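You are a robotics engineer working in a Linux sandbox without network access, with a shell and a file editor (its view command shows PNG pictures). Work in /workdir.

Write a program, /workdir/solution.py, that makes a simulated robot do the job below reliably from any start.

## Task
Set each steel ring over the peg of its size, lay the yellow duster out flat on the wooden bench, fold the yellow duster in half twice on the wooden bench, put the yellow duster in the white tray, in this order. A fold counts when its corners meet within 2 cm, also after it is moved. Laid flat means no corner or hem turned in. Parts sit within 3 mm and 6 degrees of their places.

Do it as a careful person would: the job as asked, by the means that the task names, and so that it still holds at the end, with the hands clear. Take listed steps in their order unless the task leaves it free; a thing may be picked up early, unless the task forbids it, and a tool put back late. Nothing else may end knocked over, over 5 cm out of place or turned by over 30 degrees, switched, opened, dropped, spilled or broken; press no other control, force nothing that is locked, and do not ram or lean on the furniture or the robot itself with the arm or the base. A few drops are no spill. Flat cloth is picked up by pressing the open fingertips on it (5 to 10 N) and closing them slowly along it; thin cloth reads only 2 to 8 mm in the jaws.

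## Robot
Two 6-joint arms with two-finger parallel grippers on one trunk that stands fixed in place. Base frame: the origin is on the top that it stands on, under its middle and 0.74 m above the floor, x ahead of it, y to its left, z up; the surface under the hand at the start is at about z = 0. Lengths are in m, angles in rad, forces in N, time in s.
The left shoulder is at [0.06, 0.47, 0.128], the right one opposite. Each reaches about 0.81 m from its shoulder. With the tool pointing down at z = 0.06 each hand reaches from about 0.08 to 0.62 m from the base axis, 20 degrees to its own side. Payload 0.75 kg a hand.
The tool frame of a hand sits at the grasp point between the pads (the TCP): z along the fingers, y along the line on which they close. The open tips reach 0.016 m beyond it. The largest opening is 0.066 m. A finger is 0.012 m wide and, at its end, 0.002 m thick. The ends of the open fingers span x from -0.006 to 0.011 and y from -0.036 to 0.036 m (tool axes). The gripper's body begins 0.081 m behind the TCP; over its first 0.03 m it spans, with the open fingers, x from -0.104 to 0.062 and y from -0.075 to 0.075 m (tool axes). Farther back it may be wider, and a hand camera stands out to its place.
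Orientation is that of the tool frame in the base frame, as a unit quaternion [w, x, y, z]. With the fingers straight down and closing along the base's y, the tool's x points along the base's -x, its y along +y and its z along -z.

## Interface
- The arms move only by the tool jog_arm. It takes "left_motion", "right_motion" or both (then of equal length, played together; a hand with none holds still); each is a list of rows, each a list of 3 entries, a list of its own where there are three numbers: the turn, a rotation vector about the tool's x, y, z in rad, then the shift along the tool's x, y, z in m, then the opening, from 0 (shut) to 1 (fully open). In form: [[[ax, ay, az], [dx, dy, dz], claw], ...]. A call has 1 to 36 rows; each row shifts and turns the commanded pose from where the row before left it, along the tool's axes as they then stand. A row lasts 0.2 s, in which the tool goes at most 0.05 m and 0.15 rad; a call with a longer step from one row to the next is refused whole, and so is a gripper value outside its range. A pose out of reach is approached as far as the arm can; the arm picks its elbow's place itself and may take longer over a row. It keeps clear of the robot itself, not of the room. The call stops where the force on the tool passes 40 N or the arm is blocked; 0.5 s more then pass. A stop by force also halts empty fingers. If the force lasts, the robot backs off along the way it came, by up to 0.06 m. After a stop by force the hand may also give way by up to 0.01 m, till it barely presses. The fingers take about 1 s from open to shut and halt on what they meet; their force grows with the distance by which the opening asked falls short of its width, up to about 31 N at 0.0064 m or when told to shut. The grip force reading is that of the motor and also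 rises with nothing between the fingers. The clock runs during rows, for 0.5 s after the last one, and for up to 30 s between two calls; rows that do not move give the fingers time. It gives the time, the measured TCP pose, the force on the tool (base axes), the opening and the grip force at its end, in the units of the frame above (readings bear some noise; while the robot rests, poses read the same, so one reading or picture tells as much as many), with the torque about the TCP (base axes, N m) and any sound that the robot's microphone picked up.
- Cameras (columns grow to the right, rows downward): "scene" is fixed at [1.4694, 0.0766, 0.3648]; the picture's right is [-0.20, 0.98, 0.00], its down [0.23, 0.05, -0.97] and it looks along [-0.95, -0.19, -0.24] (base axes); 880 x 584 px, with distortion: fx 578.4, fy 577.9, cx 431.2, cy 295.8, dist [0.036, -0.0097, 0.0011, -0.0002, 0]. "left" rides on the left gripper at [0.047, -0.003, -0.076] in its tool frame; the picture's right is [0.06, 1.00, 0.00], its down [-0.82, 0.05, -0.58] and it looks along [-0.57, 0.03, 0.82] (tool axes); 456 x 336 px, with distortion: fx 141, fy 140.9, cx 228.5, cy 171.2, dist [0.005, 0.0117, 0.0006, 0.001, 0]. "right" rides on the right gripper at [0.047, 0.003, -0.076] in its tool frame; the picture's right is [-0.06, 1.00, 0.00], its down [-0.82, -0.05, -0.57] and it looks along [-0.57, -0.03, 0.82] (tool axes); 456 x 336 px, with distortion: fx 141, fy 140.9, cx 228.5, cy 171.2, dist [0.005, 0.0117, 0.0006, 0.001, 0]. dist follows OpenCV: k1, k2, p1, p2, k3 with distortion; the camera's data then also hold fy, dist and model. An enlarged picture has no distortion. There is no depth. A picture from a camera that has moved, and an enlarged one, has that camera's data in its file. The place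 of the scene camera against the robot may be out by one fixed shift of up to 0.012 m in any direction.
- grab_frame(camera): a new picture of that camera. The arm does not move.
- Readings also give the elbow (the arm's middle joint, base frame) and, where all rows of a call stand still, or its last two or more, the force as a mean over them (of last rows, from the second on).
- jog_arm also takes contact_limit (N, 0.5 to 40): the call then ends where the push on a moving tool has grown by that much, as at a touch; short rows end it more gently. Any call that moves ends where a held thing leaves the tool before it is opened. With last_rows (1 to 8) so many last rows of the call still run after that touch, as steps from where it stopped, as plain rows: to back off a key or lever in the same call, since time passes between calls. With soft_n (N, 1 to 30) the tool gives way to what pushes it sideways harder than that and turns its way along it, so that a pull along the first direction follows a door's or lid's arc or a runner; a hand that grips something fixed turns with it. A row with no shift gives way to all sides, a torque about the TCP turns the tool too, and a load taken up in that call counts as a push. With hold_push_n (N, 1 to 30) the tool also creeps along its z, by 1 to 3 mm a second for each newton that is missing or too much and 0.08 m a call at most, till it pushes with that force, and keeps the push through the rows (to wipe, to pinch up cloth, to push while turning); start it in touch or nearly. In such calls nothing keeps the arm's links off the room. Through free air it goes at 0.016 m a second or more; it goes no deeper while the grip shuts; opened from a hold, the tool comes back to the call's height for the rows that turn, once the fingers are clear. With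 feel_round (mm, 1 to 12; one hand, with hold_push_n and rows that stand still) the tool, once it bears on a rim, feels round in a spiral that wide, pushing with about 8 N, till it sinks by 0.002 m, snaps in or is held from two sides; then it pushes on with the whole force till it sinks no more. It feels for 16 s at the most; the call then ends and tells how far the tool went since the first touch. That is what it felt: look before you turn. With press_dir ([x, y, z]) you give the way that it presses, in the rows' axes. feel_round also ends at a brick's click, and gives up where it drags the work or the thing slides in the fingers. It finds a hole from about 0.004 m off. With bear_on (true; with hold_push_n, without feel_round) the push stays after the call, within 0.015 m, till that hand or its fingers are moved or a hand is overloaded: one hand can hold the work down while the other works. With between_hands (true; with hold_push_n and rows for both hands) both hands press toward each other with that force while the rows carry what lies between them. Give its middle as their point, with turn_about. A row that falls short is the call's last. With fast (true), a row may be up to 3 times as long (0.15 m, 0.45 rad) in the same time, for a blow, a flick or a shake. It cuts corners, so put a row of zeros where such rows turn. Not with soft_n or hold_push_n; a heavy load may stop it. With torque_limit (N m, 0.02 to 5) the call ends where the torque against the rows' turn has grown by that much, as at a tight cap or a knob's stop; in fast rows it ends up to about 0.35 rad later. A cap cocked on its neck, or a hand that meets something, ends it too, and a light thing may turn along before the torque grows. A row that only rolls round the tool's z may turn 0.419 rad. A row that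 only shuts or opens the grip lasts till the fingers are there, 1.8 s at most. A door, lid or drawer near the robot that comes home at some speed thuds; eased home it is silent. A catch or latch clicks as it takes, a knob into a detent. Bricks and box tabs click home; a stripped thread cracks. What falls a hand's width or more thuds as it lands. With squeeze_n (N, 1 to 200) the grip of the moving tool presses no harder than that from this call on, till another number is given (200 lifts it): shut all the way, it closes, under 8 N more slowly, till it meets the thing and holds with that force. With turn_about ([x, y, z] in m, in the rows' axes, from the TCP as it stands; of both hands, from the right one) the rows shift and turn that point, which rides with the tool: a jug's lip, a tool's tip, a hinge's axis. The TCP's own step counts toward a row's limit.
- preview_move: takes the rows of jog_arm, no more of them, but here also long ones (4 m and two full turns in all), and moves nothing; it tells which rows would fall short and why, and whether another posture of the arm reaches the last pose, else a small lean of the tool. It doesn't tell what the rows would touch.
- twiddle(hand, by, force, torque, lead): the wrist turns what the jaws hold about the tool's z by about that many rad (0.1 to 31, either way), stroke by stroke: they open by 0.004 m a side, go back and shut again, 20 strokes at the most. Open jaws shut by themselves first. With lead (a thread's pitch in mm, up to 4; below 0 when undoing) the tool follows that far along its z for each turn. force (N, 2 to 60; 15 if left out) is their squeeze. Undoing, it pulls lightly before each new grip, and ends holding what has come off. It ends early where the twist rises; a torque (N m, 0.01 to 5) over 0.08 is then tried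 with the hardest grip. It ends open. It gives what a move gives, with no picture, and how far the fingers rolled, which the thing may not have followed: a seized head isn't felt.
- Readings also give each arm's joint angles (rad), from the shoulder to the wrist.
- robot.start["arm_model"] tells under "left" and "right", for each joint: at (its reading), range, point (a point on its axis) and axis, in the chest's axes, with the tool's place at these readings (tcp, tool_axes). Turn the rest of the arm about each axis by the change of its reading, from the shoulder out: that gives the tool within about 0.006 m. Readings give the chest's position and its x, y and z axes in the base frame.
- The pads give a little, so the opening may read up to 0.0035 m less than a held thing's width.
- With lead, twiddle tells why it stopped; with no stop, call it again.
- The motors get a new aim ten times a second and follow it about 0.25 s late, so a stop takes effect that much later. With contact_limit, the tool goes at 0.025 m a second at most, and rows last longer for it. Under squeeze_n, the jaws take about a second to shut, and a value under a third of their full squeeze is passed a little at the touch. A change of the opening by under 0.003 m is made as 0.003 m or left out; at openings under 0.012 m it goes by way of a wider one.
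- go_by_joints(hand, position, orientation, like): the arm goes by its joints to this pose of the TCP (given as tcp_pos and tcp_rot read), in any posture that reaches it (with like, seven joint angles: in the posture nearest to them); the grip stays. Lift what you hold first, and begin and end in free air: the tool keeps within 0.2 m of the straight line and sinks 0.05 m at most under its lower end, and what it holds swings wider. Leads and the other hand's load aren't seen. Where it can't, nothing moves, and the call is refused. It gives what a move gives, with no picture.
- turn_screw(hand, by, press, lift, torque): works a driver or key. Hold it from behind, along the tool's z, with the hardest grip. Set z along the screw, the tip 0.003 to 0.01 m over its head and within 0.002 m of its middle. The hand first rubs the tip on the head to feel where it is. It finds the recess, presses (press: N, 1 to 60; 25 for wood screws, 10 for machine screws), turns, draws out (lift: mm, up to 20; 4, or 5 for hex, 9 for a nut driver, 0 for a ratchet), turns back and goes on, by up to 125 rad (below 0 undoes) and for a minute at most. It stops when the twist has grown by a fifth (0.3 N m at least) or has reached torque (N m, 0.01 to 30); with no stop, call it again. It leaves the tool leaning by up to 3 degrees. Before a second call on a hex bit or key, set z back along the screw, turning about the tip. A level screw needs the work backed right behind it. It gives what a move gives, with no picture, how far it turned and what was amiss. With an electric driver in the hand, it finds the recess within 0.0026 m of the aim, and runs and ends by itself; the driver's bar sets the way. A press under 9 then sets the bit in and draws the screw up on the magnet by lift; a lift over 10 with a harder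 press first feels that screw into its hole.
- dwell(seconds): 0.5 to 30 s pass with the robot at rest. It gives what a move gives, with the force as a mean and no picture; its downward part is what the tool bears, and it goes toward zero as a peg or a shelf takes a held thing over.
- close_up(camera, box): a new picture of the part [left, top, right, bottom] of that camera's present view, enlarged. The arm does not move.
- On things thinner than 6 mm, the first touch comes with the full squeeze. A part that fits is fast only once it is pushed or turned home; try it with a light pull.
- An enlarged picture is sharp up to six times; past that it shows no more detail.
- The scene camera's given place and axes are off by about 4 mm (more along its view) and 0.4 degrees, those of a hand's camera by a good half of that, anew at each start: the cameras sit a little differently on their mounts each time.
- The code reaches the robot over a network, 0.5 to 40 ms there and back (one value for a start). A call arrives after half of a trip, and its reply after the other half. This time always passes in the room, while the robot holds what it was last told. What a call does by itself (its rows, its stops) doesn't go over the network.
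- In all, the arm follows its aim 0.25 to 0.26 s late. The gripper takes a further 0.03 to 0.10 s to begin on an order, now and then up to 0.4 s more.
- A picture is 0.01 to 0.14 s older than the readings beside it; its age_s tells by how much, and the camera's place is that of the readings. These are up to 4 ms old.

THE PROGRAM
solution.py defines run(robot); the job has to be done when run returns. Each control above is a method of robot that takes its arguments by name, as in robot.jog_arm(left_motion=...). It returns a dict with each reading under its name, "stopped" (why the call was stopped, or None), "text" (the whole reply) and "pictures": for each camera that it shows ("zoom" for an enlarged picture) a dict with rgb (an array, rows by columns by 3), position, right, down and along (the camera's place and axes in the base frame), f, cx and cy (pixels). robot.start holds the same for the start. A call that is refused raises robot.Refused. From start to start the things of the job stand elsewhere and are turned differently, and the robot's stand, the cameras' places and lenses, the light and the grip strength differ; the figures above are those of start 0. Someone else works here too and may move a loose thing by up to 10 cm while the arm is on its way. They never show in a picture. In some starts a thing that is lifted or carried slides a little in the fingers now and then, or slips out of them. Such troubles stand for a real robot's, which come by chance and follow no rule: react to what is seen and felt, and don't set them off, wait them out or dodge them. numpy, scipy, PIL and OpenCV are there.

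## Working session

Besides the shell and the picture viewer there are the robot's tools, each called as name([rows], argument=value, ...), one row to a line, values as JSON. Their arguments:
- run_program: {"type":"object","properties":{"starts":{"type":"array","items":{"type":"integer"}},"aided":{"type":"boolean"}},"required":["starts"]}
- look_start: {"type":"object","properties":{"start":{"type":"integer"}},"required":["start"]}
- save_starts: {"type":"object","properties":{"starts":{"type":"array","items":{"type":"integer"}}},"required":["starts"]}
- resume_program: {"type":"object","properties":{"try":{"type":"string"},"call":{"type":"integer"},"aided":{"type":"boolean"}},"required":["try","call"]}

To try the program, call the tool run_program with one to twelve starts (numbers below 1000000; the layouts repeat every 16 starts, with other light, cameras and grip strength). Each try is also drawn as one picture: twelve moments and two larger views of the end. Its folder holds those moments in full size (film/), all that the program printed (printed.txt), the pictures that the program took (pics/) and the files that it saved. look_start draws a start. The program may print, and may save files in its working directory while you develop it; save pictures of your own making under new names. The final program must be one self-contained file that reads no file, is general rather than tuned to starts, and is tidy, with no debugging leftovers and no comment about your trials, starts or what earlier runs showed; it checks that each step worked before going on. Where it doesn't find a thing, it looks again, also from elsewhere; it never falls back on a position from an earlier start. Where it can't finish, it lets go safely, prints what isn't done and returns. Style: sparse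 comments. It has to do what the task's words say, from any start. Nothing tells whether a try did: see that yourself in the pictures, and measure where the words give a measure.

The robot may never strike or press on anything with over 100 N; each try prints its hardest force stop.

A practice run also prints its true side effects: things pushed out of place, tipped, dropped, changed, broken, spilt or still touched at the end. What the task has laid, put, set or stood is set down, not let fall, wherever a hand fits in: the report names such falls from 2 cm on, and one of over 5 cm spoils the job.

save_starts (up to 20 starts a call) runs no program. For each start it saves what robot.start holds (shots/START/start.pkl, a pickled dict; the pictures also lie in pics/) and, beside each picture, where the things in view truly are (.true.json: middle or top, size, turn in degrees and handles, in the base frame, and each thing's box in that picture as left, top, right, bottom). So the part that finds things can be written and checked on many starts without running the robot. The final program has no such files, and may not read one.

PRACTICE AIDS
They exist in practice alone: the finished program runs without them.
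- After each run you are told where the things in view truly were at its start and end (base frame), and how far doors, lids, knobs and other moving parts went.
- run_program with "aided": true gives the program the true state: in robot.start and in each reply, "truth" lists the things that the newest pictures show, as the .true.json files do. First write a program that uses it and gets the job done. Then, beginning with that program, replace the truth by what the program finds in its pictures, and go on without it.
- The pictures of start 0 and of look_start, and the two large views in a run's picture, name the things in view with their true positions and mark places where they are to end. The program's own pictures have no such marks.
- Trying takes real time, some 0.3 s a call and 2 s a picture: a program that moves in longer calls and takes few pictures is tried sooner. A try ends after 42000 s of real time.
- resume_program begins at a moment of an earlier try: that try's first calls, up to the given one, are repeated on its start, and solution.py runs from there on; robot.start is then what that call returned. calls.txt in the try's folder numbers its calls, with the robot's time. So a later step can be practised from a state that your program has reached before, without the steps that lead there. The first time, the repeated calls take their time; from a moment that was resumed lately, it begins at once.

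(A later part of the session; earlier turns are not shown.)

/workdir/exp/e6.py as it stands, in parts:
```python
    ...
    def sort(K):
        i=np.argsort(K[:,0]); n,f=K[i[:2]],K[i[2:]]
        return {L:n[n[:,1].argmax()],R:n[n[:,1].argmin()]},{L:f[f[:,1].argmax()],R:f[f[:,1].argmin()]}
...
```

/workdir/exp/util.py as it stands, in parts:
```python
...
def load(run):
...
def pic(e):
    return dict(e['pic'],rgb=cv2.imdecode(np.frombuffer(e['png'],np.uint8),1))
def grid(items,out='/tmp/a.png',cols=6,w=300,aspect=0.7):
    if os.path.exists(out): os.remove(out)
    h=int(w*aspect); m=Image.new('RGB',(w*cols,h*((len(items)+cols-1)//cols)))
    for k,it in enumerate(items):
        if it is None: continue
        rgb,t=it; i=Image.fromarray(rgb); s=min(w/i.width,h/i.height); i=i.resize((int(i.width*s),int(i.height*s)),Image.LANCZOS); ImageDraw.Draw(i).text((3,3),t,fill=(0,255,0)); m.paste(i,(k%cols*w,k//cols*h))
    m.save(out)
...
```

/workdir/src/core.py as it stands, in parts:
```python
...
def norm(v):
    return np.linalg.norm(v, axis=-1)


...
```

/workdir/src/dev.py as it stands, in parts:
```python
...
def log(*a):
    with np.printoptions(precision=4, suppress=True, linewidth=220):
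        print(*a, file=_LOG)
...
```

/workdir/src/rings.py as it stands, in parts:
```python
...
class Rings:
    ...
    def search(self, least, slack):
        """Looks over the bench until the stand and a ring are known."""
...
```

run_program(starts=[69,70,72,73,74,75,77,79,64,67,76,78], aided=true)

```text
start 69: the program ran to its end; ended at 1116 s after 927 calls; force stops 0; side effects: none; picture: runs/023_start69/film.png
truly, at the start (base frame, m): eight millimetre setting ring middle [0.354, -0.206, 0.012], turned -87.0 degrees; twelve millimetre setting ring middle [0.697, -0.095, 0.013], turned -168.0 degrees; sixteen millimetre setting ring middle [0.492, -0.226, 0.017], turned -1.0 degrees; twenty millimetre setting ring middle [0.432, -0.047, 0.007], turned 108.0 degrees; twenty-four millimetre setting ring middle [0.424, -0.149, 0.017], turned -120.0 degrees; thirty millimetre setting ring middle [0.626, -0.216, 0.017], turned -20.0 degrees; yellow duster middle [0.566, 0.126, 0.018], its own corners [[0.563, 0.046, 0.001], [0.479, 0.121, 0.001], [0.493, 0.181, 0.001], [0.649, 0.192, 0.001]], 28% lying open; wooden bench top [0.335, -0.05, 0.0], turned 90.0 degrees; white tray top [0.591, 0.347, 0.003], turned 87.0 degrees; blue t-shirt middle [0.338, -0.522, 0.044], its own corners (two of the hem, then the upper outer ends) [[0.33, -0.428, 0.003], [0.356, -0.532, 0.002], [0.209, -0.441, 0.012], [0.397, -0.453, 0.001]], the middle of its top edge [0.306, -0.632, 0.005], 12% lying open; duster tray middle [0.591, 0.347, 0.011], turned 87.0 degrees
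truly, at the end (base frame, m): eight millimetre setting ring middle [0.664, -0.303, 0.033], turned 151.0 degrees; twelve millimetre setting ring middle [0.26, -0.046, 0.007], turned -148.0 degrees; sixteen millimetre setting ring middle [0.578, -0.302, 0.033], turned -20.0 degrees; twenty millimetre setting ring middle [0.528, -0.301, 0.033], turned 78.0 degrees; twenty-four millimetre setting ring middle [0.471, -0.301, 0.033], turned -138.0 degrees; thirty millimetre setting ring middle [0.411, -0.3, 0.033], turned -18.0 degrees; yellow duster middle [0.579, 0.35, 0.011], its own corners [[0.495, 0.386, 0.008], [0.509, 0.423, 0.013], [0.546, 0.437, 0.005], [0.515, 0.407, 0.018]], 28% lying open; wooden bench top [0.335, -0.05, 0.0], turned 90.0 degrees; white tray top [0.591, 0.347, 0.003], turned 87.0 degrees; blue t-shirt middle [0.338, -0.522, 0.044], its own corners (two of the hem, then the upper outer ends) [[0.33, -0.428, 0.003], [0.356, -0.532, 0.002], [0.209, -0.441, 0.012], [0.397, -0.453, 0.001]], the middle of its top edge [0.306, -0.632, 0.005], 12% lying open; ring stand middle [0.53, -0.302, 0.027], turned 89.0 degrees; red kit board middle [0.53, -0.22, 0.008], turned 90.0 degrees; duster tray middle [0.591, 0.347, 0.011], turned 87.0 degrees

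start 70: the program ran to its end; ended at 986 s after 842 calls; force stops 0; side effects: gauge duster is still touched; picture: runs/023_start70/film.png
truly, at the start (base frame, m): eight millimetre setting ring middle [0.467, -0.077, 0.007], turned -161.0 degrees; twelve millimetre setting ring middle [0.404, -0.193, 0.017], turned 119.0 degrees; sixteen millimetre setting ring middle [0.515, -0.215, 0.017], turned -84.0 degrees; twenty millimetre setting ring middle [0.323, -0.266, 0.007], turned -115.0 degrees; twenty-four millimetre setting ring middle [0.355, -0.115, 0.014], turned -1.0 degrees; thirty millimetre setting ring middle [0.676, -0.068, 0.007], turned 132.0 degrees; yellow duster middle [0.585, 0.099, 0.018], its own corners [[0.582, 0.039, 0.001], [0.505, 0.114, 0.023], [0.518, 0.163, 0.001], [0.648, 0.107, 0.003]], 23% lying open; wooden bench top [0.335, -0.05, 0.0], turned 90.0 degrees; white tray top [0.593, 0.353, 0.003], turned 89.0 degrees; red kit board middle [0.53, -0.22, 0.008], turned 90.0 degrees; ring stand middle [0.53, -0.3, 0.027], turned 90.0 degrees; duster tray middle [0.593, 0.353, 0.011], turned 89.0 degrees
truly, at the end (base frame, m): eight millimetre setting ring middle [0.663, -0.3, 0.033], turned 149.0 degrees; twelve millimetre setting ring middle [0.622, -0.3, 0.033], turned 107.0 degrees; sixteen millimetre setting ring middle [0.577, -0.3, 0.033], turned -96.0 degrees; twenty millimetre setting ring middle [0.527, -0.3, 0.033], turned -132.0 degrees; twenty-four millimetre setting ring middle [0.471, -0.3, 0.033], turned 22.0 degrees; thirty millimetre setting ring middle [0.41, -0.3, 0.033], turned 115.0 degrees; yellow duster middle [0.27, 0.265, 0.02], its own corners [[0.232, 0.333, 0.047], [0.254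, 0.134, 0.001], [0.208, 0.158, 0.024], [0.24, 0.373, 0.023]], 30% lying open; wooden bench top [0.335, -0.05, 0.0], turned 90.0 degrees; white tray top [0.373, 0.351, 0.003], turned 94.0 degrees; duster tray middle [0.373, 0.351, 0.011], turned 94.0 degrees; polished mount middle [0.173, 0.38, -0.18], turned -69.0 degrees; plated test nut middle [0.34, 0.405, -0.183], turned 90.0 degrees; polished mount middle [0.173, 0.315, -0.18], turned 157.0 degrees; plated test nut middle [0.41, 0.46, -0.183], turned 90.0 degrees; window cover middle [0.048, 0.375, -0.18], turned 90.0 degrees; hardened washer middle [0.48, 0.39, -0.18], turned 90.0 degrees

start 72: the program ran to its end; ended at 969 s after 890 calls; force stops 0; side effects: none; picture: runs/023_start72/film.png
truly, at the start (base frame, m): eight millimetre setting ring middle [0.689, -0.174, 0.017], turned 73.0 degrees; twelve millimetre setting ring middle [0.619, -0.003, 0.007], turned -25.0 degrees; sixteen millimetre setting ring middle [0.577, -0.184, 0.017], turned 68.0 degrees; twenty millimetre setting ring middle [0.438, -0.135, 0.017], turned -77.0 degrees; twenty-four millimetre setting ring middle [0.337, -0.156, 0.007], turned 20.0 degrees; thirty millimetre setting ring middle [0.396, -0.036, 0.007], turned -158.0 degrees; yellow duster middle [0.453, 0.097, 0.018], its own corners [[0.439, 0.032, 0.001], [0.391, 0.107, 0.001], [0.389, 0.165, 0.001], [0.525, 0.105, 0.001]], 24% lying open; wooden bench top [0.335, -0.05, 0.0], turned 90.0 degrees; white tray top [0.601, 0.357, 0.003], turned 94.0 degrees; blue t-shirt middle [0.338, -0.522, 0.044], its own corners (two of the hem, then the upper outer ends) [[0.33, -0.428, 0.003], [0.356, -0.532, 0.002], [0.209, -0.441, 0.012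], [0.397, -0.453, 0.001]], the middle of its top edge [0.306, -0.632, 0.005], 12% lying open; duster tray middle [0.601, 0.357, 0.011], turned 94.0 degrees
truly, at the end (base frame, m): eight millimetre setting ring middle [0.664, -0.3, 0.033], turned 61.0 degrees; twelve millimetre setting ring middle [0.623, -0.299, 0.033], turned -74.0 degrees; sixteen millimetre setting ring middle [0.578, -0.299, 0.033], turned 60.0 degrees; twenty millimetre setting ring middle [0.527, -0.3, 0.033], turned -100.0 degrees; twenty-four millimetre setting ring middle [0.472, -0.299, 0.033], turned 19.0 degrees; thirty millimetre setting ring middle [0.411, -0.299, 0.033], turned 176.0 degrees; yellow duster middle [0.592, 0.366, 0.009], its own corners [[0.528, 0.434, 0.018], [0.507, 0.423, 0.014], [0.512, 0.429, 0.009], [0.509, 0.396, 0.005]], 26% lying open; wooden bench top [0.335, -0.05, 0.0], turned 90.0 degrees; white tray top [0.601, 0.357, 0.003], turned 94.0 degrees; duster tray middle [0.601, 0.357, 0.011], turned 94.0 degrees; blue t-shirt middle [0.338, -0.522, 0.044], its own corners (two of the hem, then the upper outer ends) [[0.33, -0.428, 0.003], [0.356, -0.532, 0.002], [0.209, -0.441, 0.012], [0.397, -0.453, 0.001]], the middle of its top edge [0.306, -0.632, 0.005], 12% lying open; ring stand middle [0.53, -0.3, 0.027], turned 90.0 degrees; red kit board middle [0.53, -0.22, 0.008], turned 90.0 degrees

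start 73: the program ran to its end; ended at 1053 s after 933 calls; force stops 0; side effects: none; picture: runs/023_start73/film.png
truly, at the start (base frame, m): eight millimetre setting ring middle [0.493, 0.039, 0.007], turned -57.0 degrees; twelve millimetre setting ring middle [0.39, 0.089, 0.007], turned -12.0 degrees; sixteen millimetre setting ring middle [0.496, -0.118, 0.017], turned 165.0 degrees; twenty millimetre setting ring middle [0.261, -0.034, 0.007], turned 90.0 degrees; twenty-four millimetre setting ring middle [0.346, -0.029, 0.013], turned -42.0 degrees; thirty millimetre setting ring middle [0.648, 0.038, 0.007], turned 31.0 degrees; yellow duster middle [0.5, 0.184, 0.018], its own corners [[0.486, 0.109, 0.001], [0.41, 0.197, 0.001], [0.433, 0.237, 0.003], [0.566, 0.216, 0.003]], 27% lying open; wooden bench top [0.335, 0.05, 0.0], turned 90.0 degrees; white tray top [0.597, 0.468, 0.003], turned 91.0 degrees; blue t-shirt middle [0.338, -0.422, 0.044], its own corners (two of the hem, then the upper outer ends) [[0.33, -0.328, 0.003], [0.356, -0.432, 0.002], [0.209, -0.341, 0.012], [0.397, -0.353, 0.001]], the middle of its top edge [0.306, -0.532, 0.005], 12% lying open; ring stand middle [0.53, -0.2, 0.027], turned 90.0 degrees; red kit board middle [0.53, -0.12, 0.008], turned 90.0 degrees
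truly, at the end (base frame, m): eight millimetre setting ring middle [0.674, -0.207, 0.033], turned -155.0 degrees; twelve millimetre setting ring middle [0.634, -0.208, 0.033], turned -65.0 degrees; sixteen millimetre setting ring middle [0.588, -0.209, 0.033], turned 163.0 degrees; twenty millimetre setting ring middle [0.538, -0.21, 0.033], turned 68.0 degrees; twenty-four millimetre setting ring middle [0.483, -0.211, 0.033], turned -13.0 degrees; thirty millimetre setting ring middle [0.421, -0.213, 0.033], turned -23.0 degrees; yellow duster middle [0.621, 0.469, 0.01], its own corners [[0.549, 0.507, 0.031], [0.571, 0.517, 0.007], [0.554, 0.522, 0.01], [0.518, 0.512, 0.005]], 27% lying open; wooden bench top [0.335, 0.05, 0.0], turned 90.0 degrees; white tray top [0.597, 0.468, 0.003], turned 91.0 degrees; blue t-shirt middle [0.338, -0.422, 0.044], its own corners (two of the hem, then the upper outer ends) [[0.33, -0.328, 0.003], [0.356, -0.432, 0.002], [0.209, -0.341, 0.012], [0.397, -0.353, 0.001]], the middle of its top edge [0.306, -0.532, 0.005], 12% lying open; duster tray middle [0.597, 0.468, 0.011], turned 91.0 degrees; ring stand middle [0.54, -0.211, 0.027], turned 91.0 degrees; red kit board middle [0.54, -0.131, 0.008], turned 91.0 degrees

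start 74: the program ran to its end; ended at 1645 s after 1033 calls; force stops 0; side effects: gauge duster is still touched; picture: runs/023_start74/film.png
truly, at the start (base frame, m): eight millimetre setting ring middle [0.617, -0.219, 0.017], turned 170.0 degrees; twelve millimetre setting ring middle [0.701, -0.162, 0.015], turned -145.0 degrees; sixteen millimetre setting ring middle [0.492, -0.186, 0.017], turned 7.0 degrees; twenty millimetre setting ring middle [0.33, -0.255, 0.007], turned -155.0 degrees; twenty-four millimetre setting ring middle [0.42, -0.088, 0.013], turned -69.0 degrees; thirty millimetre setting ring middle [0.563, -0.113, 0.017], turned 1.0 degrees; yellow duster middle [0.546, 0.135, 0.018], its own corners [[0.55, 0.054, 0.001], [0.462, 0.134, 0.005], [0.462, 0.184, 0.001], [0.656, 0.185, 0.001]], 28% lying open; wooden bench top [0.335, -0.05, 0.0], turned 90.0 degrees; white tray top [0.594, 0.389, 0.003], turned 91.0 degrees; blue t-shirt middle [0.338, -0.522, 0.044], its own corners (two of the hem, then the upper outer ends) [[0.33, -0.428, 0.003], [0.356, -0.532, 0.002], [0.209, -0.441, 0.012], [0.397, -0.453, 0.001]], the middle of its top edge [0.306, -0.632, 0.005], 12% lying open; ring stand middle [0.53, -0.3, 0.027], turned 90.0 degrees
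truly, at the end (base frame, m): eight millimetre setting ring middle [0.663, -0.301, 0.033], turned 154.0 degrees; twelve millimetre setting ring middle [0.699, -0.162, 0.014], turned -145.0 degrees; sixteen millimetre setting ring middle [0.577, -0.302, 0.033], turned -10.0 degrees; twenty millimetre setting ring middle [0.526, -0.303, 0.033], turned -165.0 degrees; twenty-four millimetre setting ring middle [0.471, -0.305, 0.033], turned -139.0 degrees; thirty millimetre setting ring middle [0.41, -0.306, 0.033], turned -6.0 degrees; yellow duster middle [0.419, 0.366, 0.04], its own corners [[0.375, 0.405, 0.038], [0.342, 0.403, 0.015], [0.392, 0.388, 0.002], [0.366, 0.417, 0.001]], 18% lying open; wooden bench top [0.335, -0.05, 0.0], turned 90.0 degrees; white tray top [0.594, 0.389, 0.003], turned 91.0 degrees; duster tray middle [0.594, 0.389, 0.011], turned 91.0 degrees; hardened washer middle [0.48, 0.39, -0.18], turned 90.0 degrees; plated test nut middle [0.41, 0.395, -0.183], turned 90.0 degrees; blue t-shirt middle [0.338, -0.522, 0.044], its own corners (two of the hem, then the upper outer ends) [[0.33, -0.428, 0.003], [0.356, -0.532, 0.002], [0.209, -0.441, 0.012], [0.397, -0.453, 0.001]], the middle of its top edge [0.306, -0.632, 0.005], 12% lying open; hardened washer middle [0.48, 0.455, -0.18], turned 90.0 degrees; plated test nut middle [0.41, 0.46, -0.183], turned 90.0 degrees; plated test nut middle [0.34, 0.405, -0.183], turned 90.0 degrees

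start 75: the program ran to its end; ended at 1072 s after 897 calls; force stops 0; side effects: none; picture: runs/023_start75/film.png
truly, at the start (base frame, m): eight millimetre setting ring middle [0.322, -0.122, 0.007], turned -8.0 degrees; twelve millimetre setting ring middle [0.732, -0.222, 0.007], turned -33.0 degrees; sixteen millimetre setting ring middle [0.519, -0.2, 0.017], turned 149.0 degrees; twenty millimetre setting ring middle [0.425, -0.09, 0.013], turned 9.0 degrees; twenty-four millimetre setting ring middle [0.335, -0.227, 0.007], turned 82.0 degrees; thirty millimetre setting ring middle [0.565, -0.123, 0.017], turned -40.0 degrees; yellow duster middle [0.577, 0.086, 0.02], its own corners [[0.571, 0.008, 0.001], [0.49, 0.099, 0.001], [0.506, 0.135, 0.002], [0.693, 0.12, 0.001]], 26% lying open; wooden bench top [0.335, -0.05, 0.0], turned 90.0 degrees; white tray top [0.585, 0.354, 0.003], turned 93.0 degrees; blue t-shirt middle [0.338, -0.522, 0.044], its own corners (two of the hem, then the upper outer ends) [[0.33, -0.428, 0.003], [0.356, -0.532, 0.002], [0.209, -0.441, 0.012], [0.397, -0.453, 0.001]], the middle of its top edge [0.306, -0.632, 0.005], 12% lying open; duster tray middle [0.585, 0.354, 0.011], turned 93.0 degrees; ring stand middle [0.53, -0.3, 0.027], turned 90.0 degrees
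truly, at the end (base frame, m): eight millimetre setting ring middle [0.663, -0.3, 0.033], turned -28.0 degrees; twelve millimetre setting ring middle [0.622, -0.3, 0.033], turned -28.0 degrees; sixteen millimetre setting ring middle [0.577, -0.3, 0.033], turned 149.0 degrees; twenty millimetre setting ring middle [0.526, -0.3, 0.033], turned -69.0 degrees; twenty-four millimetre setting ring middle [0.471, -0.3, 0.033], turned 75.0 degrees; thirty millimetre setting ring middle [0.41, -0.299, 0.033], turned -48.0 degrees; yellow duster middle [0.596, 0.355, 0.008], its own corners [[0.517, 0.415, 0.01], [0.519, 0.415, 0.005], [0.53, 0.416, 0.022], [0.52, 0.41, 0.01]], 26% lying open; wooden bench top [0.335, -0.05, 0.0], turned 90.0 degrees; white tray top [0.585, 0.354, 0.003], turned 93.0 degrees; blue t-shirt middle [0.338, -0.522, 0.044], its own corners (two of the hem, then the upper outer ends) [[0.33, -0.428, 0.003], [0.356, -0.532, 0.002], [0.209, -0.441, 0.012], [0.397, -0.453, 0.001]], the middle of its top edge [0.306, -0.632, 0.005], 12% lying open; ring stand middle [0.529, -0.3, 0.027], turned 90.0 degrees; red kit board middle [0.53, -0.22, 0.008], turned 90.0 degrees; duster tray middle [0.585, 0.354, 0.011], turned 93.0 degrees

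start 77: the program ran to its end; ended at 1503 s after 1045 calls; force stops 0; side effects: gauge duster is still touched; picture: runs/023_start77/film.png
truly, at the start (base frame, m): eight millimetre setting ring middle [0.417, 0.012, 0.007], turned 128.0 degrees; twelve millimetre setting ring middle [0.721, -0.246, 0.007], turned -90.0 degrees; sixteen millimetre setting ring middle [0.533, -0.176, 0.017], turned 77.0 degrees; twenty millimetre setting ring middle [0.494, -0.094, 0.014], turned -52.0 degrees; twenty-four millimetre setting ring middle [0.385, -0.172, 0.017], turned -85.0 degrees; thirty millimetre setting ring middle [0.698, -0.084, 0.012], turned 14.0 degrees; yellow duster middle [0.528, 0.116, 0.02], its own corners [[0.525, 0.03, 0.001], [0.444, 0.125, 0.007], [0.457, 0.183, 0.001], [0.647, 0.145, 0.001]], 28% lying open; wooden bench top [0.335, -0.05, 0.0], turned 90.0 degrees; white tray top [0.608, 0.392, 0.003], turned 93.0 degrees; blue t-shirt middle [0.338, -0.522, 0.044], its own corners (two of the hem, then the upper outer ends) [[0.33, -0.428, 0.003], [0.356, -0.532, 0.002], [0.209, -0.441, 0.012], [0.397, -0.453, 0.001]], the middle of its top edge [0.306, -0.632, 0.005], 12% lying open; ring stand middle [0.53, -0.3, 0.027], turned 90.0 degrees; duster tray middle [0.608, 0.392, 0.011], turned 93.0 degrees
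truly, at the end (base frame, m): eight millimetre setting ring middle [0.663, -0.3, 0.033], turned 95.0 degrees; twelve millimetre setting ring middle [0.623, -0.299, 0.033], turned -90.0 degrees; sixteen millimetre setting ring middle [0.577, -0.299, 0.033], turned 64.0 degrees; twenty millimetre setting ring middle [0.526, -0.299, 0.033], turned -123.0 degrees; twenty-four millimetre setting ring middle [0.471, -0.299, 0.033], turned -104.0 degrees; thirty millimetre setting ring middle [0.41, -0.299, 0.033], turned 24.0 degrees; yellow duster middle [0.294, 0.084, 0.002], its own corners [[0.165, 0.209, 0.01], [0.399, 0.203, 0.001], [0.448, -0.057, 0.001], [0.17, -0.044, 0.01]], 96% lying open; wooden bench top [0.335, -0.05, 0.0], turned 90.0 degrees; white tray top [0.608, 0.392, 0.003], turned 93.0 degrees; red kit board middle [0.53, -0.22, 0.008], turned 90.0 degrees; ring stand middle [0.529, -0.3, 0.027], turned 90.0 degrees

start 79: the program ran to its end; ended at 1080 s after 926 calls; force stops 2, the hardest at 40 N; side effects: gauge duster is still touched; picture: runs/023_start79/film.png
truly, at the start (base frame, m): eight millimetre setting ring middle [0.391, 0.006, 0.007], turned 153.0 degrees; twelve millimetre setting ring middle [0.468, -0.186, 0.017], turned 3.0 degrees; sixteen millimetre setting ring middle [0.551, -0.22, 0.017], turned 150.0 degrees; twenty millimetre setting ring middle [0.669, 0.032, 0.007], turned 9.0 degrees; twenty-four millimetre setting ring middle [0.332, -0.129, 0.007], turned -159.0 degrees; thirty millimetre setting ring middle [0.677, -0.144, 0.017], turned 74.0 degrees; yellow duster middle [0.527, 0.135, 0.019], its own corners [[0.506, 0.065, 0.001], [0.448, 0.158, 0.001], [0.458, 0.19, 0.003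], [0.602, 0.149, 0.001]], 25% lying open; wooden bench top [0.335, -0.05, 0.0], turned 90.0 degrees; white tray top [0.6, 0.351, 0.003], turned 85.0 degrees; blue t-shirt middle [0.338, -0.522, 0.044], its own corners (two of the hem, then the upper outer ends) [[0.33, -0.428, 0.003], [0.356, -0.532, 0.002], [0.209, -0.441, 0.012], [0.397, -0.453, 0.001]], the middle of its top edge [0.306, -0.632, 0.005], 12% lying open; duster tray middle [0.6, 0.351, 0.011], turned 85.0 degrees; ring stand middle [0.53, -0.3, 0.027], turned 90.0 degrees
truly, at the end (base frame, m): eight millimetre setting ring middle [0.664, -0.3, 0.033], turned 106.0 degrees; twelve millimetre setting ring middle [0.624, -0.299, 0.033], turned -25.0 degrees; sixteen millimetre setting ring middle [0.578, -0.3, 0.033], turned 143.0 degrees; twenty millimetre setting ring middle [0.527, -0.299, 0.033], turned -72.0 degrees; twenty-four millimetre setting ring middle [0.472, -0.3, 0.033], turned -179.0 degrees; thirty millimetre setting ring middle [0.41, -0.3, 0.033], turned 72.0 degrees; yellow duster middle [0.213, 0.099, 0.007], its own corners [[0.164, -0.09, 0.022], [0.345, 0.106, 0.017], [0.181, 0.256, 0.0], [0.214, 0.075, 0.011]], 49% lying open; wooden bench top [0.335, -0.05, 0.0], turned 90.0 degrees; white tray top [0.6, 0.351, 0.003], turned 85.0 degrees; grey kit board middle [0.088, 0.17, -0.189], turned 90.0 degrees; blue t-shirt middle [0.338, -0.522, 0.044], its own corners (two of the hem, then the upper outer ends) [[0.33, -0.428, 0.003], [0.356, -0.532, 0.002], [0.209, -0.441, 0.012], [0.397, -0.453, 0.001]], the middle of its top edge [0.306, -0.632, 0.005], 12% lying open; ring stand middle [0.53, -0.3, 0.027], turned 90.0 degrees; beige kit board middle [0.395, 0.17, -0.189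], turned 90.0 degrees; red kit board middle [0.53, -0.22, 0.008], turned 90.0 degrees; duster tray middle [0.6, 0.351, 0.011], turned 85.0 degrees

start 64: the program ran to its end; ended at 1114 s after 986 calls; force stops 0; side effects: none; picture: runs/023_start64/film.png
truly, at the start (base frame, m): eight millimetre setting ring middle [0.262, -0.141, 0.007], turned -117.0 degrees; twelve millimetre setting ring middle [0.474, -0.058, 0.007], turned 151.0 degrees; sixteen millimetre setting ring middle [0.505, -0.175, 0.017], turned 74.0 degrees; twenty millimetre setting ring middle [0.585, 0.052, 0.007], turned -152.0 degrees; twenty-four millimetre setting ring middle [0.37, -0.119, 0.017], turned 113.0 degrees; thirty millimetre setting ring middle [0.652, -0.19, 0.017], turned 75.0 degrees; yellow duster middle [0.49, 0.115, 0.019], its own corners [[0.46, 0.045, 0.001], [0.412, 0.153, 0.001], [0.454, 0.189, 0.001], [0.581, 0.144, 0.001]], 23% lying open; wooden bench top [0.335, -0.05, 0.0], turned 90.0 degrees; white tray top [0.584, 0.359, 0.003], turned 91.0 degrees; blue t-shirt middle [0.338, -0.522, 0.044], its own corners (two of the hem, then the upper outer ends) [[0.33, -0.428, 0.003], [0.356, -0.532, 0.002], [0.209, -0.441, 0.012], [0.397, -0.453, 0.001]], the middle of its top edge [0.306, -0.632, 0.005], 12% lying open; duster tray middle [0.584, 0.359, 0.011], turned 91.0 degrees; ring stand middle [0.53, -0.3, 0.027], turned 90.0 degrees
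truly, at the end (base frame, m): eight millimetre setting ring middle [0.664, -0.299, 0.033], turned -165.0 degrees; twelve millimetre setting ring middle [0.623, -0.299, 0.033], turned 123.0 degrees; sixteen millimetre setting ring middle [0.577, -0.3, 0.033], turned 60.0 degrees; twenty millimetre setting ring middle [0.527, -0.299, 0.033], turned 133.0 degrees; twenty-four millimetre setting ring middle [0.472, -0.299, 0.033], turned 84.0 degrees; thirty millimetre setting ring middle [0.411, -0.3, 0.033], turned 78.0 degrees; yellow duster middle [0.218, 0.007, 0.005], its own corners [[0.175, -0.066, 0.027], [0.175, -0.061, 0.014], [0.156, -0.064, 0.007], [0.159, -0.067, 0.007]], 25% lying open; wooden bench top [0.335, -0.05, 0.0], turned 90.0 degrees; white tray top [0.584, 0.359, 0.003], turned 91.0 degrees; blue t-shirt middle [0.338, -0.522, 0.044], its own corners (two of the hem, then the upper outer ends) [[0.33, -0.428, 0.003], [0.356, -0.532, 0.002], [0.209, -0.441, 0.012], [0.397, -0.453, 0.001]], the middle of its top edge [0.306, -0.632, 0.005], 12% lying open; ring stand middle [0.53, -0.3, 0.027], turned 90.0 degrees; red kit board middle [0.53, -0.22, 0.008], turned 90.0 degrees; gauge bridge middle [0.43, 0.13, -0.351], turned 90.0 degrees; blue kit board middle [0.395, 0.13, -0.35], turned 90.0 degrees; dowel pin middle [0.44, -0.065, -0.348], turned 90.0 degrees

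start 67: the program ran to its end; ended at 1066 s after 920 calls; force stops 0; side effects: none; picture: runs/023_start67/film.png
truly, at the start (base frame, m): eight millimetre setting ring middle [0.412, -0.162, 0.017], turned -168.0 degrees; twelve millimetre setting ring middle [0.309, -0.157, 0.007], turned -54.0 degrees; sixteen millimetre setting ring middle [0.501, -0.196, 0.017], turned 138.0 degrees; twenty millimetre setting ring middle [0.386, -0.215, 0.017], turned 16.0 degrees; twenty-four millimetre setting ring middle [0.61, -0.133, 0.017], turned -127.0 degrees; thirty millimetre setting ring middle [0.486, -0.066, 0.007], turned -170.0 degrees; yellow duster middle [0.55, 0.092, 0.018], its own corners [[0.541, 0.021, 0.001], [0.464, 0.101, 0.013], [0.48, 0.149, 0.008], [0.614, 0.119, 0.001]], 26% lying open; wooden bench top [0.335, -0.05, 0.0], turned 90.0 degrees; white tray top [0.603, 0.338, 0.003], turned 88.0 degrees; blue t-shirt middle [0.338, -0.522, 0.044], its own corners (two of the hem, then the upper outer ends) [[0.33, -0.428, 0.003], [0.356, -0.532, 0.002], [0.209, -0.441, 0.012], [0.397, -0.453, 0.001]], the middle of its top edge [0.306, -0.632, 0.005], 12% lying open; duster tray middle [0.603, 0.338, 0.011], turned 88.0 degrees; beige kit board middle [0.395, 0.17, -0.189], turned 90.0 degrees; ring stand middle [0.53, -0.3, 0.027], turned 90.0 degrees; plated test nut middle [0.41, 0.395, -0.183], turned 90.0 degrees; plated test nut middle [0.34, 0.405, -0.183], turned 90.0 degrees
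truly, at the end (base frame, m): eight millimetre setting ring middle [0.664, -0.299, 0.033], turned 165.0 degrees; twelve millimetre setting ring middle [0.624, -0.299, 0.033], turned -86.0 degrees; sixteen millimetre setting ring middle [0.578, -0.299, 0.033], turned 118.0 degrees; twenty millimetre setting ring middle [0.528, -0.299, 0.033], turned -2.0 degrees; twenty-four millimetre setting ring middle [0.472, -0.299, 0.033], turned -134.0 degrees; thirty millimetre setting ring middle [0.411, -0.299, 0.033], turned 173.0 degrees; yellow duster middle [0.291, 0.08, 0.002], its own corners [[0.434, -0.062, 0.001], [0.423, 0.213, 0.022], [0.147, 0.223, 0.001], [0.155, -0.058, 0.014]], 96% lying open; wooden bench top [0.335, -0.05, 0.0], turned 90.0 degrees; white tray top [0.603, 0.338, 0.003], turned 88.0 degrees; duster tray middle [0.603, 0.338, 0.011], turned 88.0 degrees; beige kit board middle [0.395, 0.17, -0.189], turned 90.0 degrees; blue t-shirt middle [0.338, -0.522, 0.044], its own corners (two of the hem, then the upper outer ends) [[0.33, -0.428, 0.003], [0.356, -0.532, 0.002], [0.209, -0.441, 0.012], [0.397, -0.453, 0.001]], the middle of its top edge [0.306, -0.632, 0.005], 12% lying open; plated test nut middle [0.41, 0.395, -0.183], turned 90.0 degrees; hardened washer middle [0.48, 0.39, -0.18], turned 90.0 degrees; ring stand middle [0.53, -0.299, 0.027], turned 90.0 degrees; plated test nut middle [0.34, 0.405, -0.183], turned 90.0 degrees

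start 76: the program ran to its end; ended at 1007 s after 791 calls; force stops 0; side effects: none; picture: runs/023_start76/film.png
truly, at the start (base frame, m): eight millimetre setting ring middle [0.429, -0.027, 0.007], turned -119.0 degrees; twelve millimetre setting ring middle [0.63, 0.045, 0.007], turned 92.0 degrees; sixteen millimetre setting ring middle [0.521, -0.179, 0.017], turned 81.0 degrees; twenty millimetre setting ring middle [0.585, -0.12, 0.017], turned -15.0 degrees; twenty-four millimetre setting ring middle [0.344, -0.142, 0.012], turned -121.0 degrees; thirty millimetre setting ring middle [0.672, -0.122, 0.017], turned 50.0 degrees; yellow duster middle [0.523, 0.072, 0.019], its own corners [[0.488, -0.007, 0.001], [0.443, 0.092, 0.001], [0.465, 0.134, 0.001], [0.634, 0.114, 0.001]], 26% lying open; wooden bench top [0.335, -0.05, 0.0], turned 90.0 degrees; white tray top [0.599, 0.338, 0.003], turned 82.0 degrees; blue t-shirt middle [0.338, -0.522, 0.044], its own corners (two of the hem, then the upper outer ends) [[0.33, -0.428, 0.003], [0.356, -0.532, 0.002], [0.209, -0.441, 0.012], [0.397, -0.453, 0.001]], the middle of its top edge [0.306, -0.632, 0.005], 12% lying open; duster tray middle [0.599, 0.338, 0.011], turned 82.0 degrees; hardened washer middle [0.48, 0.325, -0.18], turned 90.0 degrees; hardened washer middle [0.48, 0.39, -0.18], turned 90.0 degrees; ring stand middle [0.53, -0.3, 0.027], turned 90.0 degrees; bolt jig middle [0.465, 0.17, -0.177], turned 90.0 degrees; hardened washer middle [0.48, 0.455, -0.18], turned 90.0 degrees
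truly, at the end (base frame, m): eight millimetre setting ring middle [0.664, -0.3, 0.033], turned -163.0 degrees; twelve millimetre setting ring middle [0.623, -0.3, 0.033], turned 17.0 degrees; sixteen millimetre setting ring middle [0.578, -0.3, 0.033], turned 64.0 degrees; twenty millimetre setting ring middle [0.528, -0.299, 0.033], turned -28.0 degrees; twenty-four millimetre setting ring middle [0.472, -0.3, 0.033], turned -108.0 degrees; thirty millimetre setting ring middle [0.411, -0.3, 0.033], turned 47.0 degrees; yellow duster middle [0.262, 0.097, 0.003], its own corners [[0.135, 0.203, 0.001], [0.393, 0.242, 0.008], [0.401, -0.043, 0.004], [0.143, -0.031, 0.002]], 90% lying open; wooden bench top [0.335, -0.05, 0.0], turned 90.0 degrees; white tray top [0.599, 0.338, 0.003], turned 82.0 degrees; blue t-shirt middle [0.338, -0.522, 0.044], its own corners (two of the hem, then the upper outer ends) [[0.33, -0.428, 0.003], [0.356, -0.532, 0.002], [0.209, -0.441, 0.012], [0.397, -0.453, 0.001]], the middle of its top edge [0.306, -0.632, 0.005], 12% lying open; ring stand middle [0.53, -0.3, 0.027], turned 90.0 degrees; red kit board middle [0.53, -0.22, 0.008], turned 90.0 degrees

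start 78: the program ran to its end; ended at 1174 s after 1036 calls; force stops 0; side effects: gauge duster is still touched; picture: runs/023_start78/film.png
truly, at the start (base frame, m): eight millimetre setting ring middle [0.54, -0.145, 0.017], turned -155.0 degrees; twelve millimetre setting ring middle [0.642, -0.208, 0.017], turned -24.0 degrees; sixteen millimetre setting ring middle [0.498, -0.23, 0.017], turned 156.0 degrees; twenty millimetre setting ring middle [0.367, 0.023, 0.007], turned -55.0 degrees; twenty-four millimetre setting ring middle [0.35, -0.134, 0.013], turned 123.0 degrees; thirty millimetre setting ring middle [0.471, -0.135, 0.017], turned -32.0 degrees; yellow duster middle [0.528, 0.117, 0.017], its own corners [[0.508, 0.049, 0.002], [0.455, 0.151, 0.001], [0.464, 0.201, 0.001], [0.628, 0.136, 0.001]], 26% lying open; wooden bench top [0.335, -0.05, 0.0], turned 90.0 degrees; white tray top [0.59, 0.344, 0.003], turned 86.0 degrees; blue t-shirt middle [0.338, -0.522, 0.044], its own corners (two of the hem, then the upper outer ends) [[0.33, -0.428, 0.003], [0.356, -0.532, 0.002], [0.209, -0.441, 0.012], [0.397, -0.453, 0.001]], the middle of its top edge [0.306, -0.632, 0.005], 12% lying open; duster tray middle [0.59, 0.344, 0.011], turned 86.0 degrees; ring stand middle [0.53, -0.3, 0.027], turned 90.0 degrees
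truly, at the end (base frame, m): eight millimetre setting ring middle [0.663, -0.3, 0.033], turned -164.0 degrees; twelve millimetre setting ring middle [0.622, -0.299, 0.033], turned -29.0 degrees; sixteen millimetre setting ring middle [0.578, -0.299, 0.033], turned 148.0 degrees; twenty millimetre setting ring middle [0.527, -0.299, 0.033], turned -92.0 degrees; twenty-four millimetre setting ring middle [0.471, -0.299, 0.033], turned 139.0 degrees; thirty millimetre setting ring middle [0.411, -0.298, 0.033], turned -43.0 degrees; yellow duster middle [0.292, 0.095, 0.002], its own corners [[0.44, 0.234, 0.001], [0.151, 0.229, 0.001], [0.149, -0.039, 0.004], [0.413, -0.038, 0.001]], 92% lying open; wooden bench top [0.335, -0.05, 0.0], turned 90.0 degrees; white tray top [0.59, 0.344, 0.003], turned 86.0 degrees; blue t-shirt middle [0.338, -0.522, 0.044], its own corners (two of the hem, then the upper outer ends) [[0.33, -0.428, 0.003], [0.356, -0.532, 0.002], [0.209, -0.441, 0.012], [0.397, -0.453, 0.001]], the middle of its top edge [0.306, -0.632, 0.005], 12% lying open; ring stand middle [0.529, -0.299, 0.027], turned 90.0 degrees; red kit board middle [0.53, -0.22, 0.008], turned 90.0 degrees; riser block middle [0.385, -0.132, -0.359], turned 90.0 degrees; dowel pin middle [0.44, -0.065, -0.348], turned 90.0 degrees
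```

```bash
cd /workdir
cat > exp/seq.py <<'E'
import sys,re,ast,numpy as np
for run in sys.argv[1:]:
    out=[]
    for l in open(run+'/log.txt'):
        if l.startswith('SEATED'): out.append('S%d'%(l.split('}')[0].count(',')+1 if '{' in l else 0))
        if l.startswith('SHEET'): cur=re.match(r'SHEET t=(\d+) folds (\d)',l)
        if l.startswith('DUSTER sheet'):
            c=np.array(ast.literal_eval(re.search(r'own (\[\[.*?\]\])',l).group(1))); D=np.linalg.norm(c[:,None]-c,axis=2)
            f=int(cur.group(2)); x='' if not f else '{%d}'%D.max() if f==2 else '{%d,%d}'%tuple(np.sort(D[np.triu_indices(4,1)])[:2])
            out.append(f"{l.split()[3][1:]}{x}")
        if l.startswith('PINCH'): out.append(dict(first='q',trail='t',apex='a',pair='p',middle='m',fold1='F',fold2='G',stow='S')[l.split()[1]]+('!' if 'FAIL' in l else '')+(l.split()[-2] if l.split()[1] in('fold2','stow') else ''))
        if l.startswith('IRON'): out.append('i')
        if l.startswith('SHORT'): out.append('short')
        if l.startswith('TROUBLE') and out: out.append('<'+' '.join(l.split()[1:])[-14:]+'>')
        if l.startswith('DONE'): out.append('DONE@%d\n     '%float(l.split()[2]))
    s=' '.join(out); s=re.sub(r'(p|F) \1(?=[ \n])',r'\1',s); s=re.sub(r'(<[^>]*> )\1+',lambda m:m.group(1)+'x%d '%(len(m.group(0))//len(m.group(1))),s); s=re.sub(r'(?<=\bi) (?=i)','',s).replace('q t a','qta')
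    print(run.split('start')[-1],s)
E
python3 exp/seq.py runs/023_start*
```

```text
64 S6 .23 q t <d corner shows> .44 qta .87 p .86 qta .95 iii .95 ii .95 p .99 iii .98 i .98 F .5{8,24} .45{8,15} G2.3 .26{38} .26{39} S7.6 .26{39} DONE@707
      m .21 q short .22 q short .4 p .61 p .95 iii .94 i .94 p .95 iii .93 i .93 F .48{11,15} .48{10,14} G2.2 .25{52} .25{44} S2.3
67 S6 .26 q! qta .86 qta .97 iii .97 F .5{10,36} .5{8,36} G!0.0 G2.1 .29{172} m .23 qta .89 p .96 iiii .94 i .94 F .5{6,18} .51{7,17} G3.2 .26{17} .26{17} S2.4 S2.4 S7.3 .27{36} DONE@828
      m .32 qta .93 iii .95 ii .94 p .97 ii
69 S5 .28 q <rm was held up> .21 qta .98 iii .97 F .5{19,28} .45{19,41} G2.3 .23{72} .23{76} S6.1 .24{80} DONE@836
      m .33 qta .93 iii .95 F .49{21,38} .5{21,38} G4.6 .25{41} .26{41} S9.1 .28{72} DONE@1115
     
70 S6 .23 qta .87 qta .98 ii .98 F .46{42,49} .46{43,47} G!0.0 G3.1 .19{80} m .39 qta .75 p .62 qta .96 ii .95 F .49{9,27} .5{12,21} G3.1 .27{35} .27{36} S9.5 .25{40} S7.3 .19{60} m .23 q short .18 q
72 S6 .24 qta .97 ii .95 F .47{15,28} .48{16,33} G8.3 .29{169} .3{170} S2.0 S!0.0 S!0.0 < pinched there> .31{170} S!0.0 S!0.0 S!0.0 < pinched there> .3{171} S!0.0 S!0.0 S!0.0 < pinched there> .3{171} m .3 qta .93 ii .93 i .92 p .98 iii .95 i .95 F .47{3,33} .47{2,34} G4.3 .26{40} .26{40} S2.5 S2.5 S2.2 .26{44} DONE@968
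     
73 S6 .27 qta .95 iiii .96 ii .96 qta .91 ii .93 i .93 p .98 ii .98 F .5{3,34} .5{3,34} G!0.0 G2.1 .31{178} m .4 qta .85 qta .95 iii .95 i .95 F .49{18,27} .5{19,26} G2.7 .23{82} .24{74} S2.3 S2.2 S2.9 .27{53} DONE@1052
     
74 S5 .28 qta .92 iii .93 ii .92 p! p .87 qta! a .52 p .96 iii .98 i .97 F! F .44{40,48} .47{5,48} G2.6 .27{57} .28{55} S2.3 S2.3 S2.6
75 S6 .26 qta .92 ii .94 ii .94 p .99 iii .98 i .98 p .98 iii .98 i .98 F .5{19,22} .49{20,23} G4.6 .25{29} .26{32} S2.9 S4.3 .26{66} DONE@752
      m .29 <t where it was> .29 <t where it was> .29 m .34 qta .98 iii .97 F .49{16,18} .5{18,18} G3.4 .26{23} .26{23} S3.1 .26{20} DONE@1072
     
76 S6 .28 q short .36 q t! t a .8 q t <d corner shows> .39 qta .57 p .97 iii .96 i .95 F .46{29,31} .47{29,32} G2.8 .25{44} .25{42} S3.1 .25{37} DONE@652
      m .27 q t <d corner shows> .27 qta .85 q t <d corner shows> .44 q <rm was held up> .22 m .23 qta
77 S6 .28 qta .97 ii .96 F .5{13,26} .51{13,26} G8.9 .26{46} .26{47} S7.9 .26{27} DONE@1016
      m .31 qta .87 p .97 iii .95 i .95 p .97 iii .96 i .95 p .96 iii .95 i .94 p .97 iii .96 i .95 p p
78 S6 .26 q t <d corner shows> .55 qta .96 iiii .96 i .96 p .97 iiii .96 i .96 p .97 iiii .97 i .97 F F! F .5{24,35} .5{25,33} G2.1 .27{58} .27{55} S!0.0 S2.3 S2.5 .27{54} DONE@817
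      m .26 qta .92 iii .95 i .95 p .92 iii .92 i .91 p .89 p .93 ii
79 S6 .25 qta .98 ii .98 F .45{34,40} .44{32,41} G3.0 .22{44} .23{44} S3.0 .23{49} DONE@497
      m .33 qta .95 iii .95 F F! F .45{30,41} .46{31,46} G2.0 G2.2 .24{75} .24{77} S2.3 S2.8 S2.4 .24{77} DONE@858
      m .3 qta .81 p .84 q t <d corner shows> .51
```

```bash
cd /workdir; cat > /tmp/v.py <<'E'
import sys; sys.path.insert(0,'/workdir/exp')
from util import *
items=[]
for s,k in ((72,0),(69,0),(77,0),(70,0)):
    L=load(f'023_start{s}'); idx=[i for i,e in enumerate(L) if e['tag']=='zoom0 0']
    for i in idx[k:k+2]:
        items+=[(pic(e)['rgb'],f"{s}:{e['n']} {e['tag']}") for e in L[i-1:i+5]]
grid(items,cols=6,w=260)
E
python3 /tmp/v.py; for s in 72 69 77 70; do grep -A3 -m2 "^SHEET.*area [01].[90]" runs/023_start$s/log.txt | grep "^DUSTER" | cut -c13-130; grep -m3 "^IRON" runs/023_start$s/log.txt; done
```

```text
 open 0.97 top 0.01 own [[149, -61, 2], [438, -49, 5], [437, 237, 1], [159, 220, 10]] sides [289 286 279 281] diag [41
 open 0.95 top 0.011 own [[151, -58, 2], [438, -49, 5], [438, 239, 1], [155, 223, 11]] sides [287 288 284 281] diag [4
IRON left [144. 244.] off [ 1.2 -1.4  2.1] roll 1/-60 tilt 0.00 F 7.3 [ 5.3 -4.4  6.7]
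IRON left [147. -55.] off [ 2.1 -0.4  2.5] roll -2/-60 tilt 0.00 F 6.2 [-1.8  8.8  7.5]
IRON left [153. 238.] off [-0.4  0.3  2.1] roll -3/-60 tilt 0.00 F 6.2 [ 3.4 -5.7  8.5]
 open 0.98 top 0.016 own [[151, 225, 9], [428, 214, 9], [439, -69, 1], [152, -64, 7]] sides [277 283 287 289] diag [41
 open 0.97 top 0.018 own [[152, 225, 2], [429, 219, 8], [439, -69, 1], [152, -64, 2]] sides [277 288 287 289] diag [41
IRON left [142. 232.] off [ 0.1 -0.   2.4] roll -1/-35 tilt 0.00 F 6.4 [ 4.1 -5.8  6.6]
IRON left [438. 232.] off [0.5 0.9 1.8] roll 1/35 tilt 0.00 F 6.7 [-3.6  0.9  9.8]
IRON left [142. -67.] off [1.9 0.8 4. ] roll 0/-35 tilt 0.00 F 5.6 [-0.8 10.2  8.6]
 open 0.97 top 0.011 own [[163, -62, 9], [445, -37, 1], [432, 246, 1], [156, 214, 10]] sides [283 283 278 276] diag [4
 open 0.96 top 0.01 own [[163, -60, 8], [445, -37, 1], [432, 247, 1], [148, 222, 9]] sides [283 284 285 282] diag [408
IRON left [144. 227.] off [ 2.   1.7 -0.4] roll 3/-35 tilt 0.00 F 5.6 [ 3.8 -3.2  5.2]
IRON left [162. -68.] off [ 0.4  0.4 -0.5] roll 0/-35 tilt 0.00 F 6.6 [-1.   9.   7.1]
IRON left [150. 226.] off [ 0.7  0.1 -0.5] roll 1/-20 tilt 0.00 F 6.9 [ 3.3 -4.6  6.5]
 open 0.87 top 0.02 own [[164, -61, 3], [149, 216, 1], [441, 190, 3], [363, -73, 1]] sides [277 293 274 199] diag [374
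 open 0.98 top 0.012 own [[425, -69, 4], [439, 219, 3], [149, 231, 1], [160, -35, 8]] sides [288 290 266 267] diag [40
IRON left [143. 232.] off [ 0.8 -0.2  1.6] roll -1/-20 tilt 0.00 F 8.2 [ 3.1 -6.1  7.4]
IRON left [134. -64.] off [0.5 1.6 0.9] roll 4/-20 tilt 0.00 F 5.1 [0.3 9.6 4.3]
IRON left [121. 226.] off [ 1.  -0.1  1.2] roll 1/-20 tilt 0.00 F 7.9 [ 3.3 -5.4  8.3]
```

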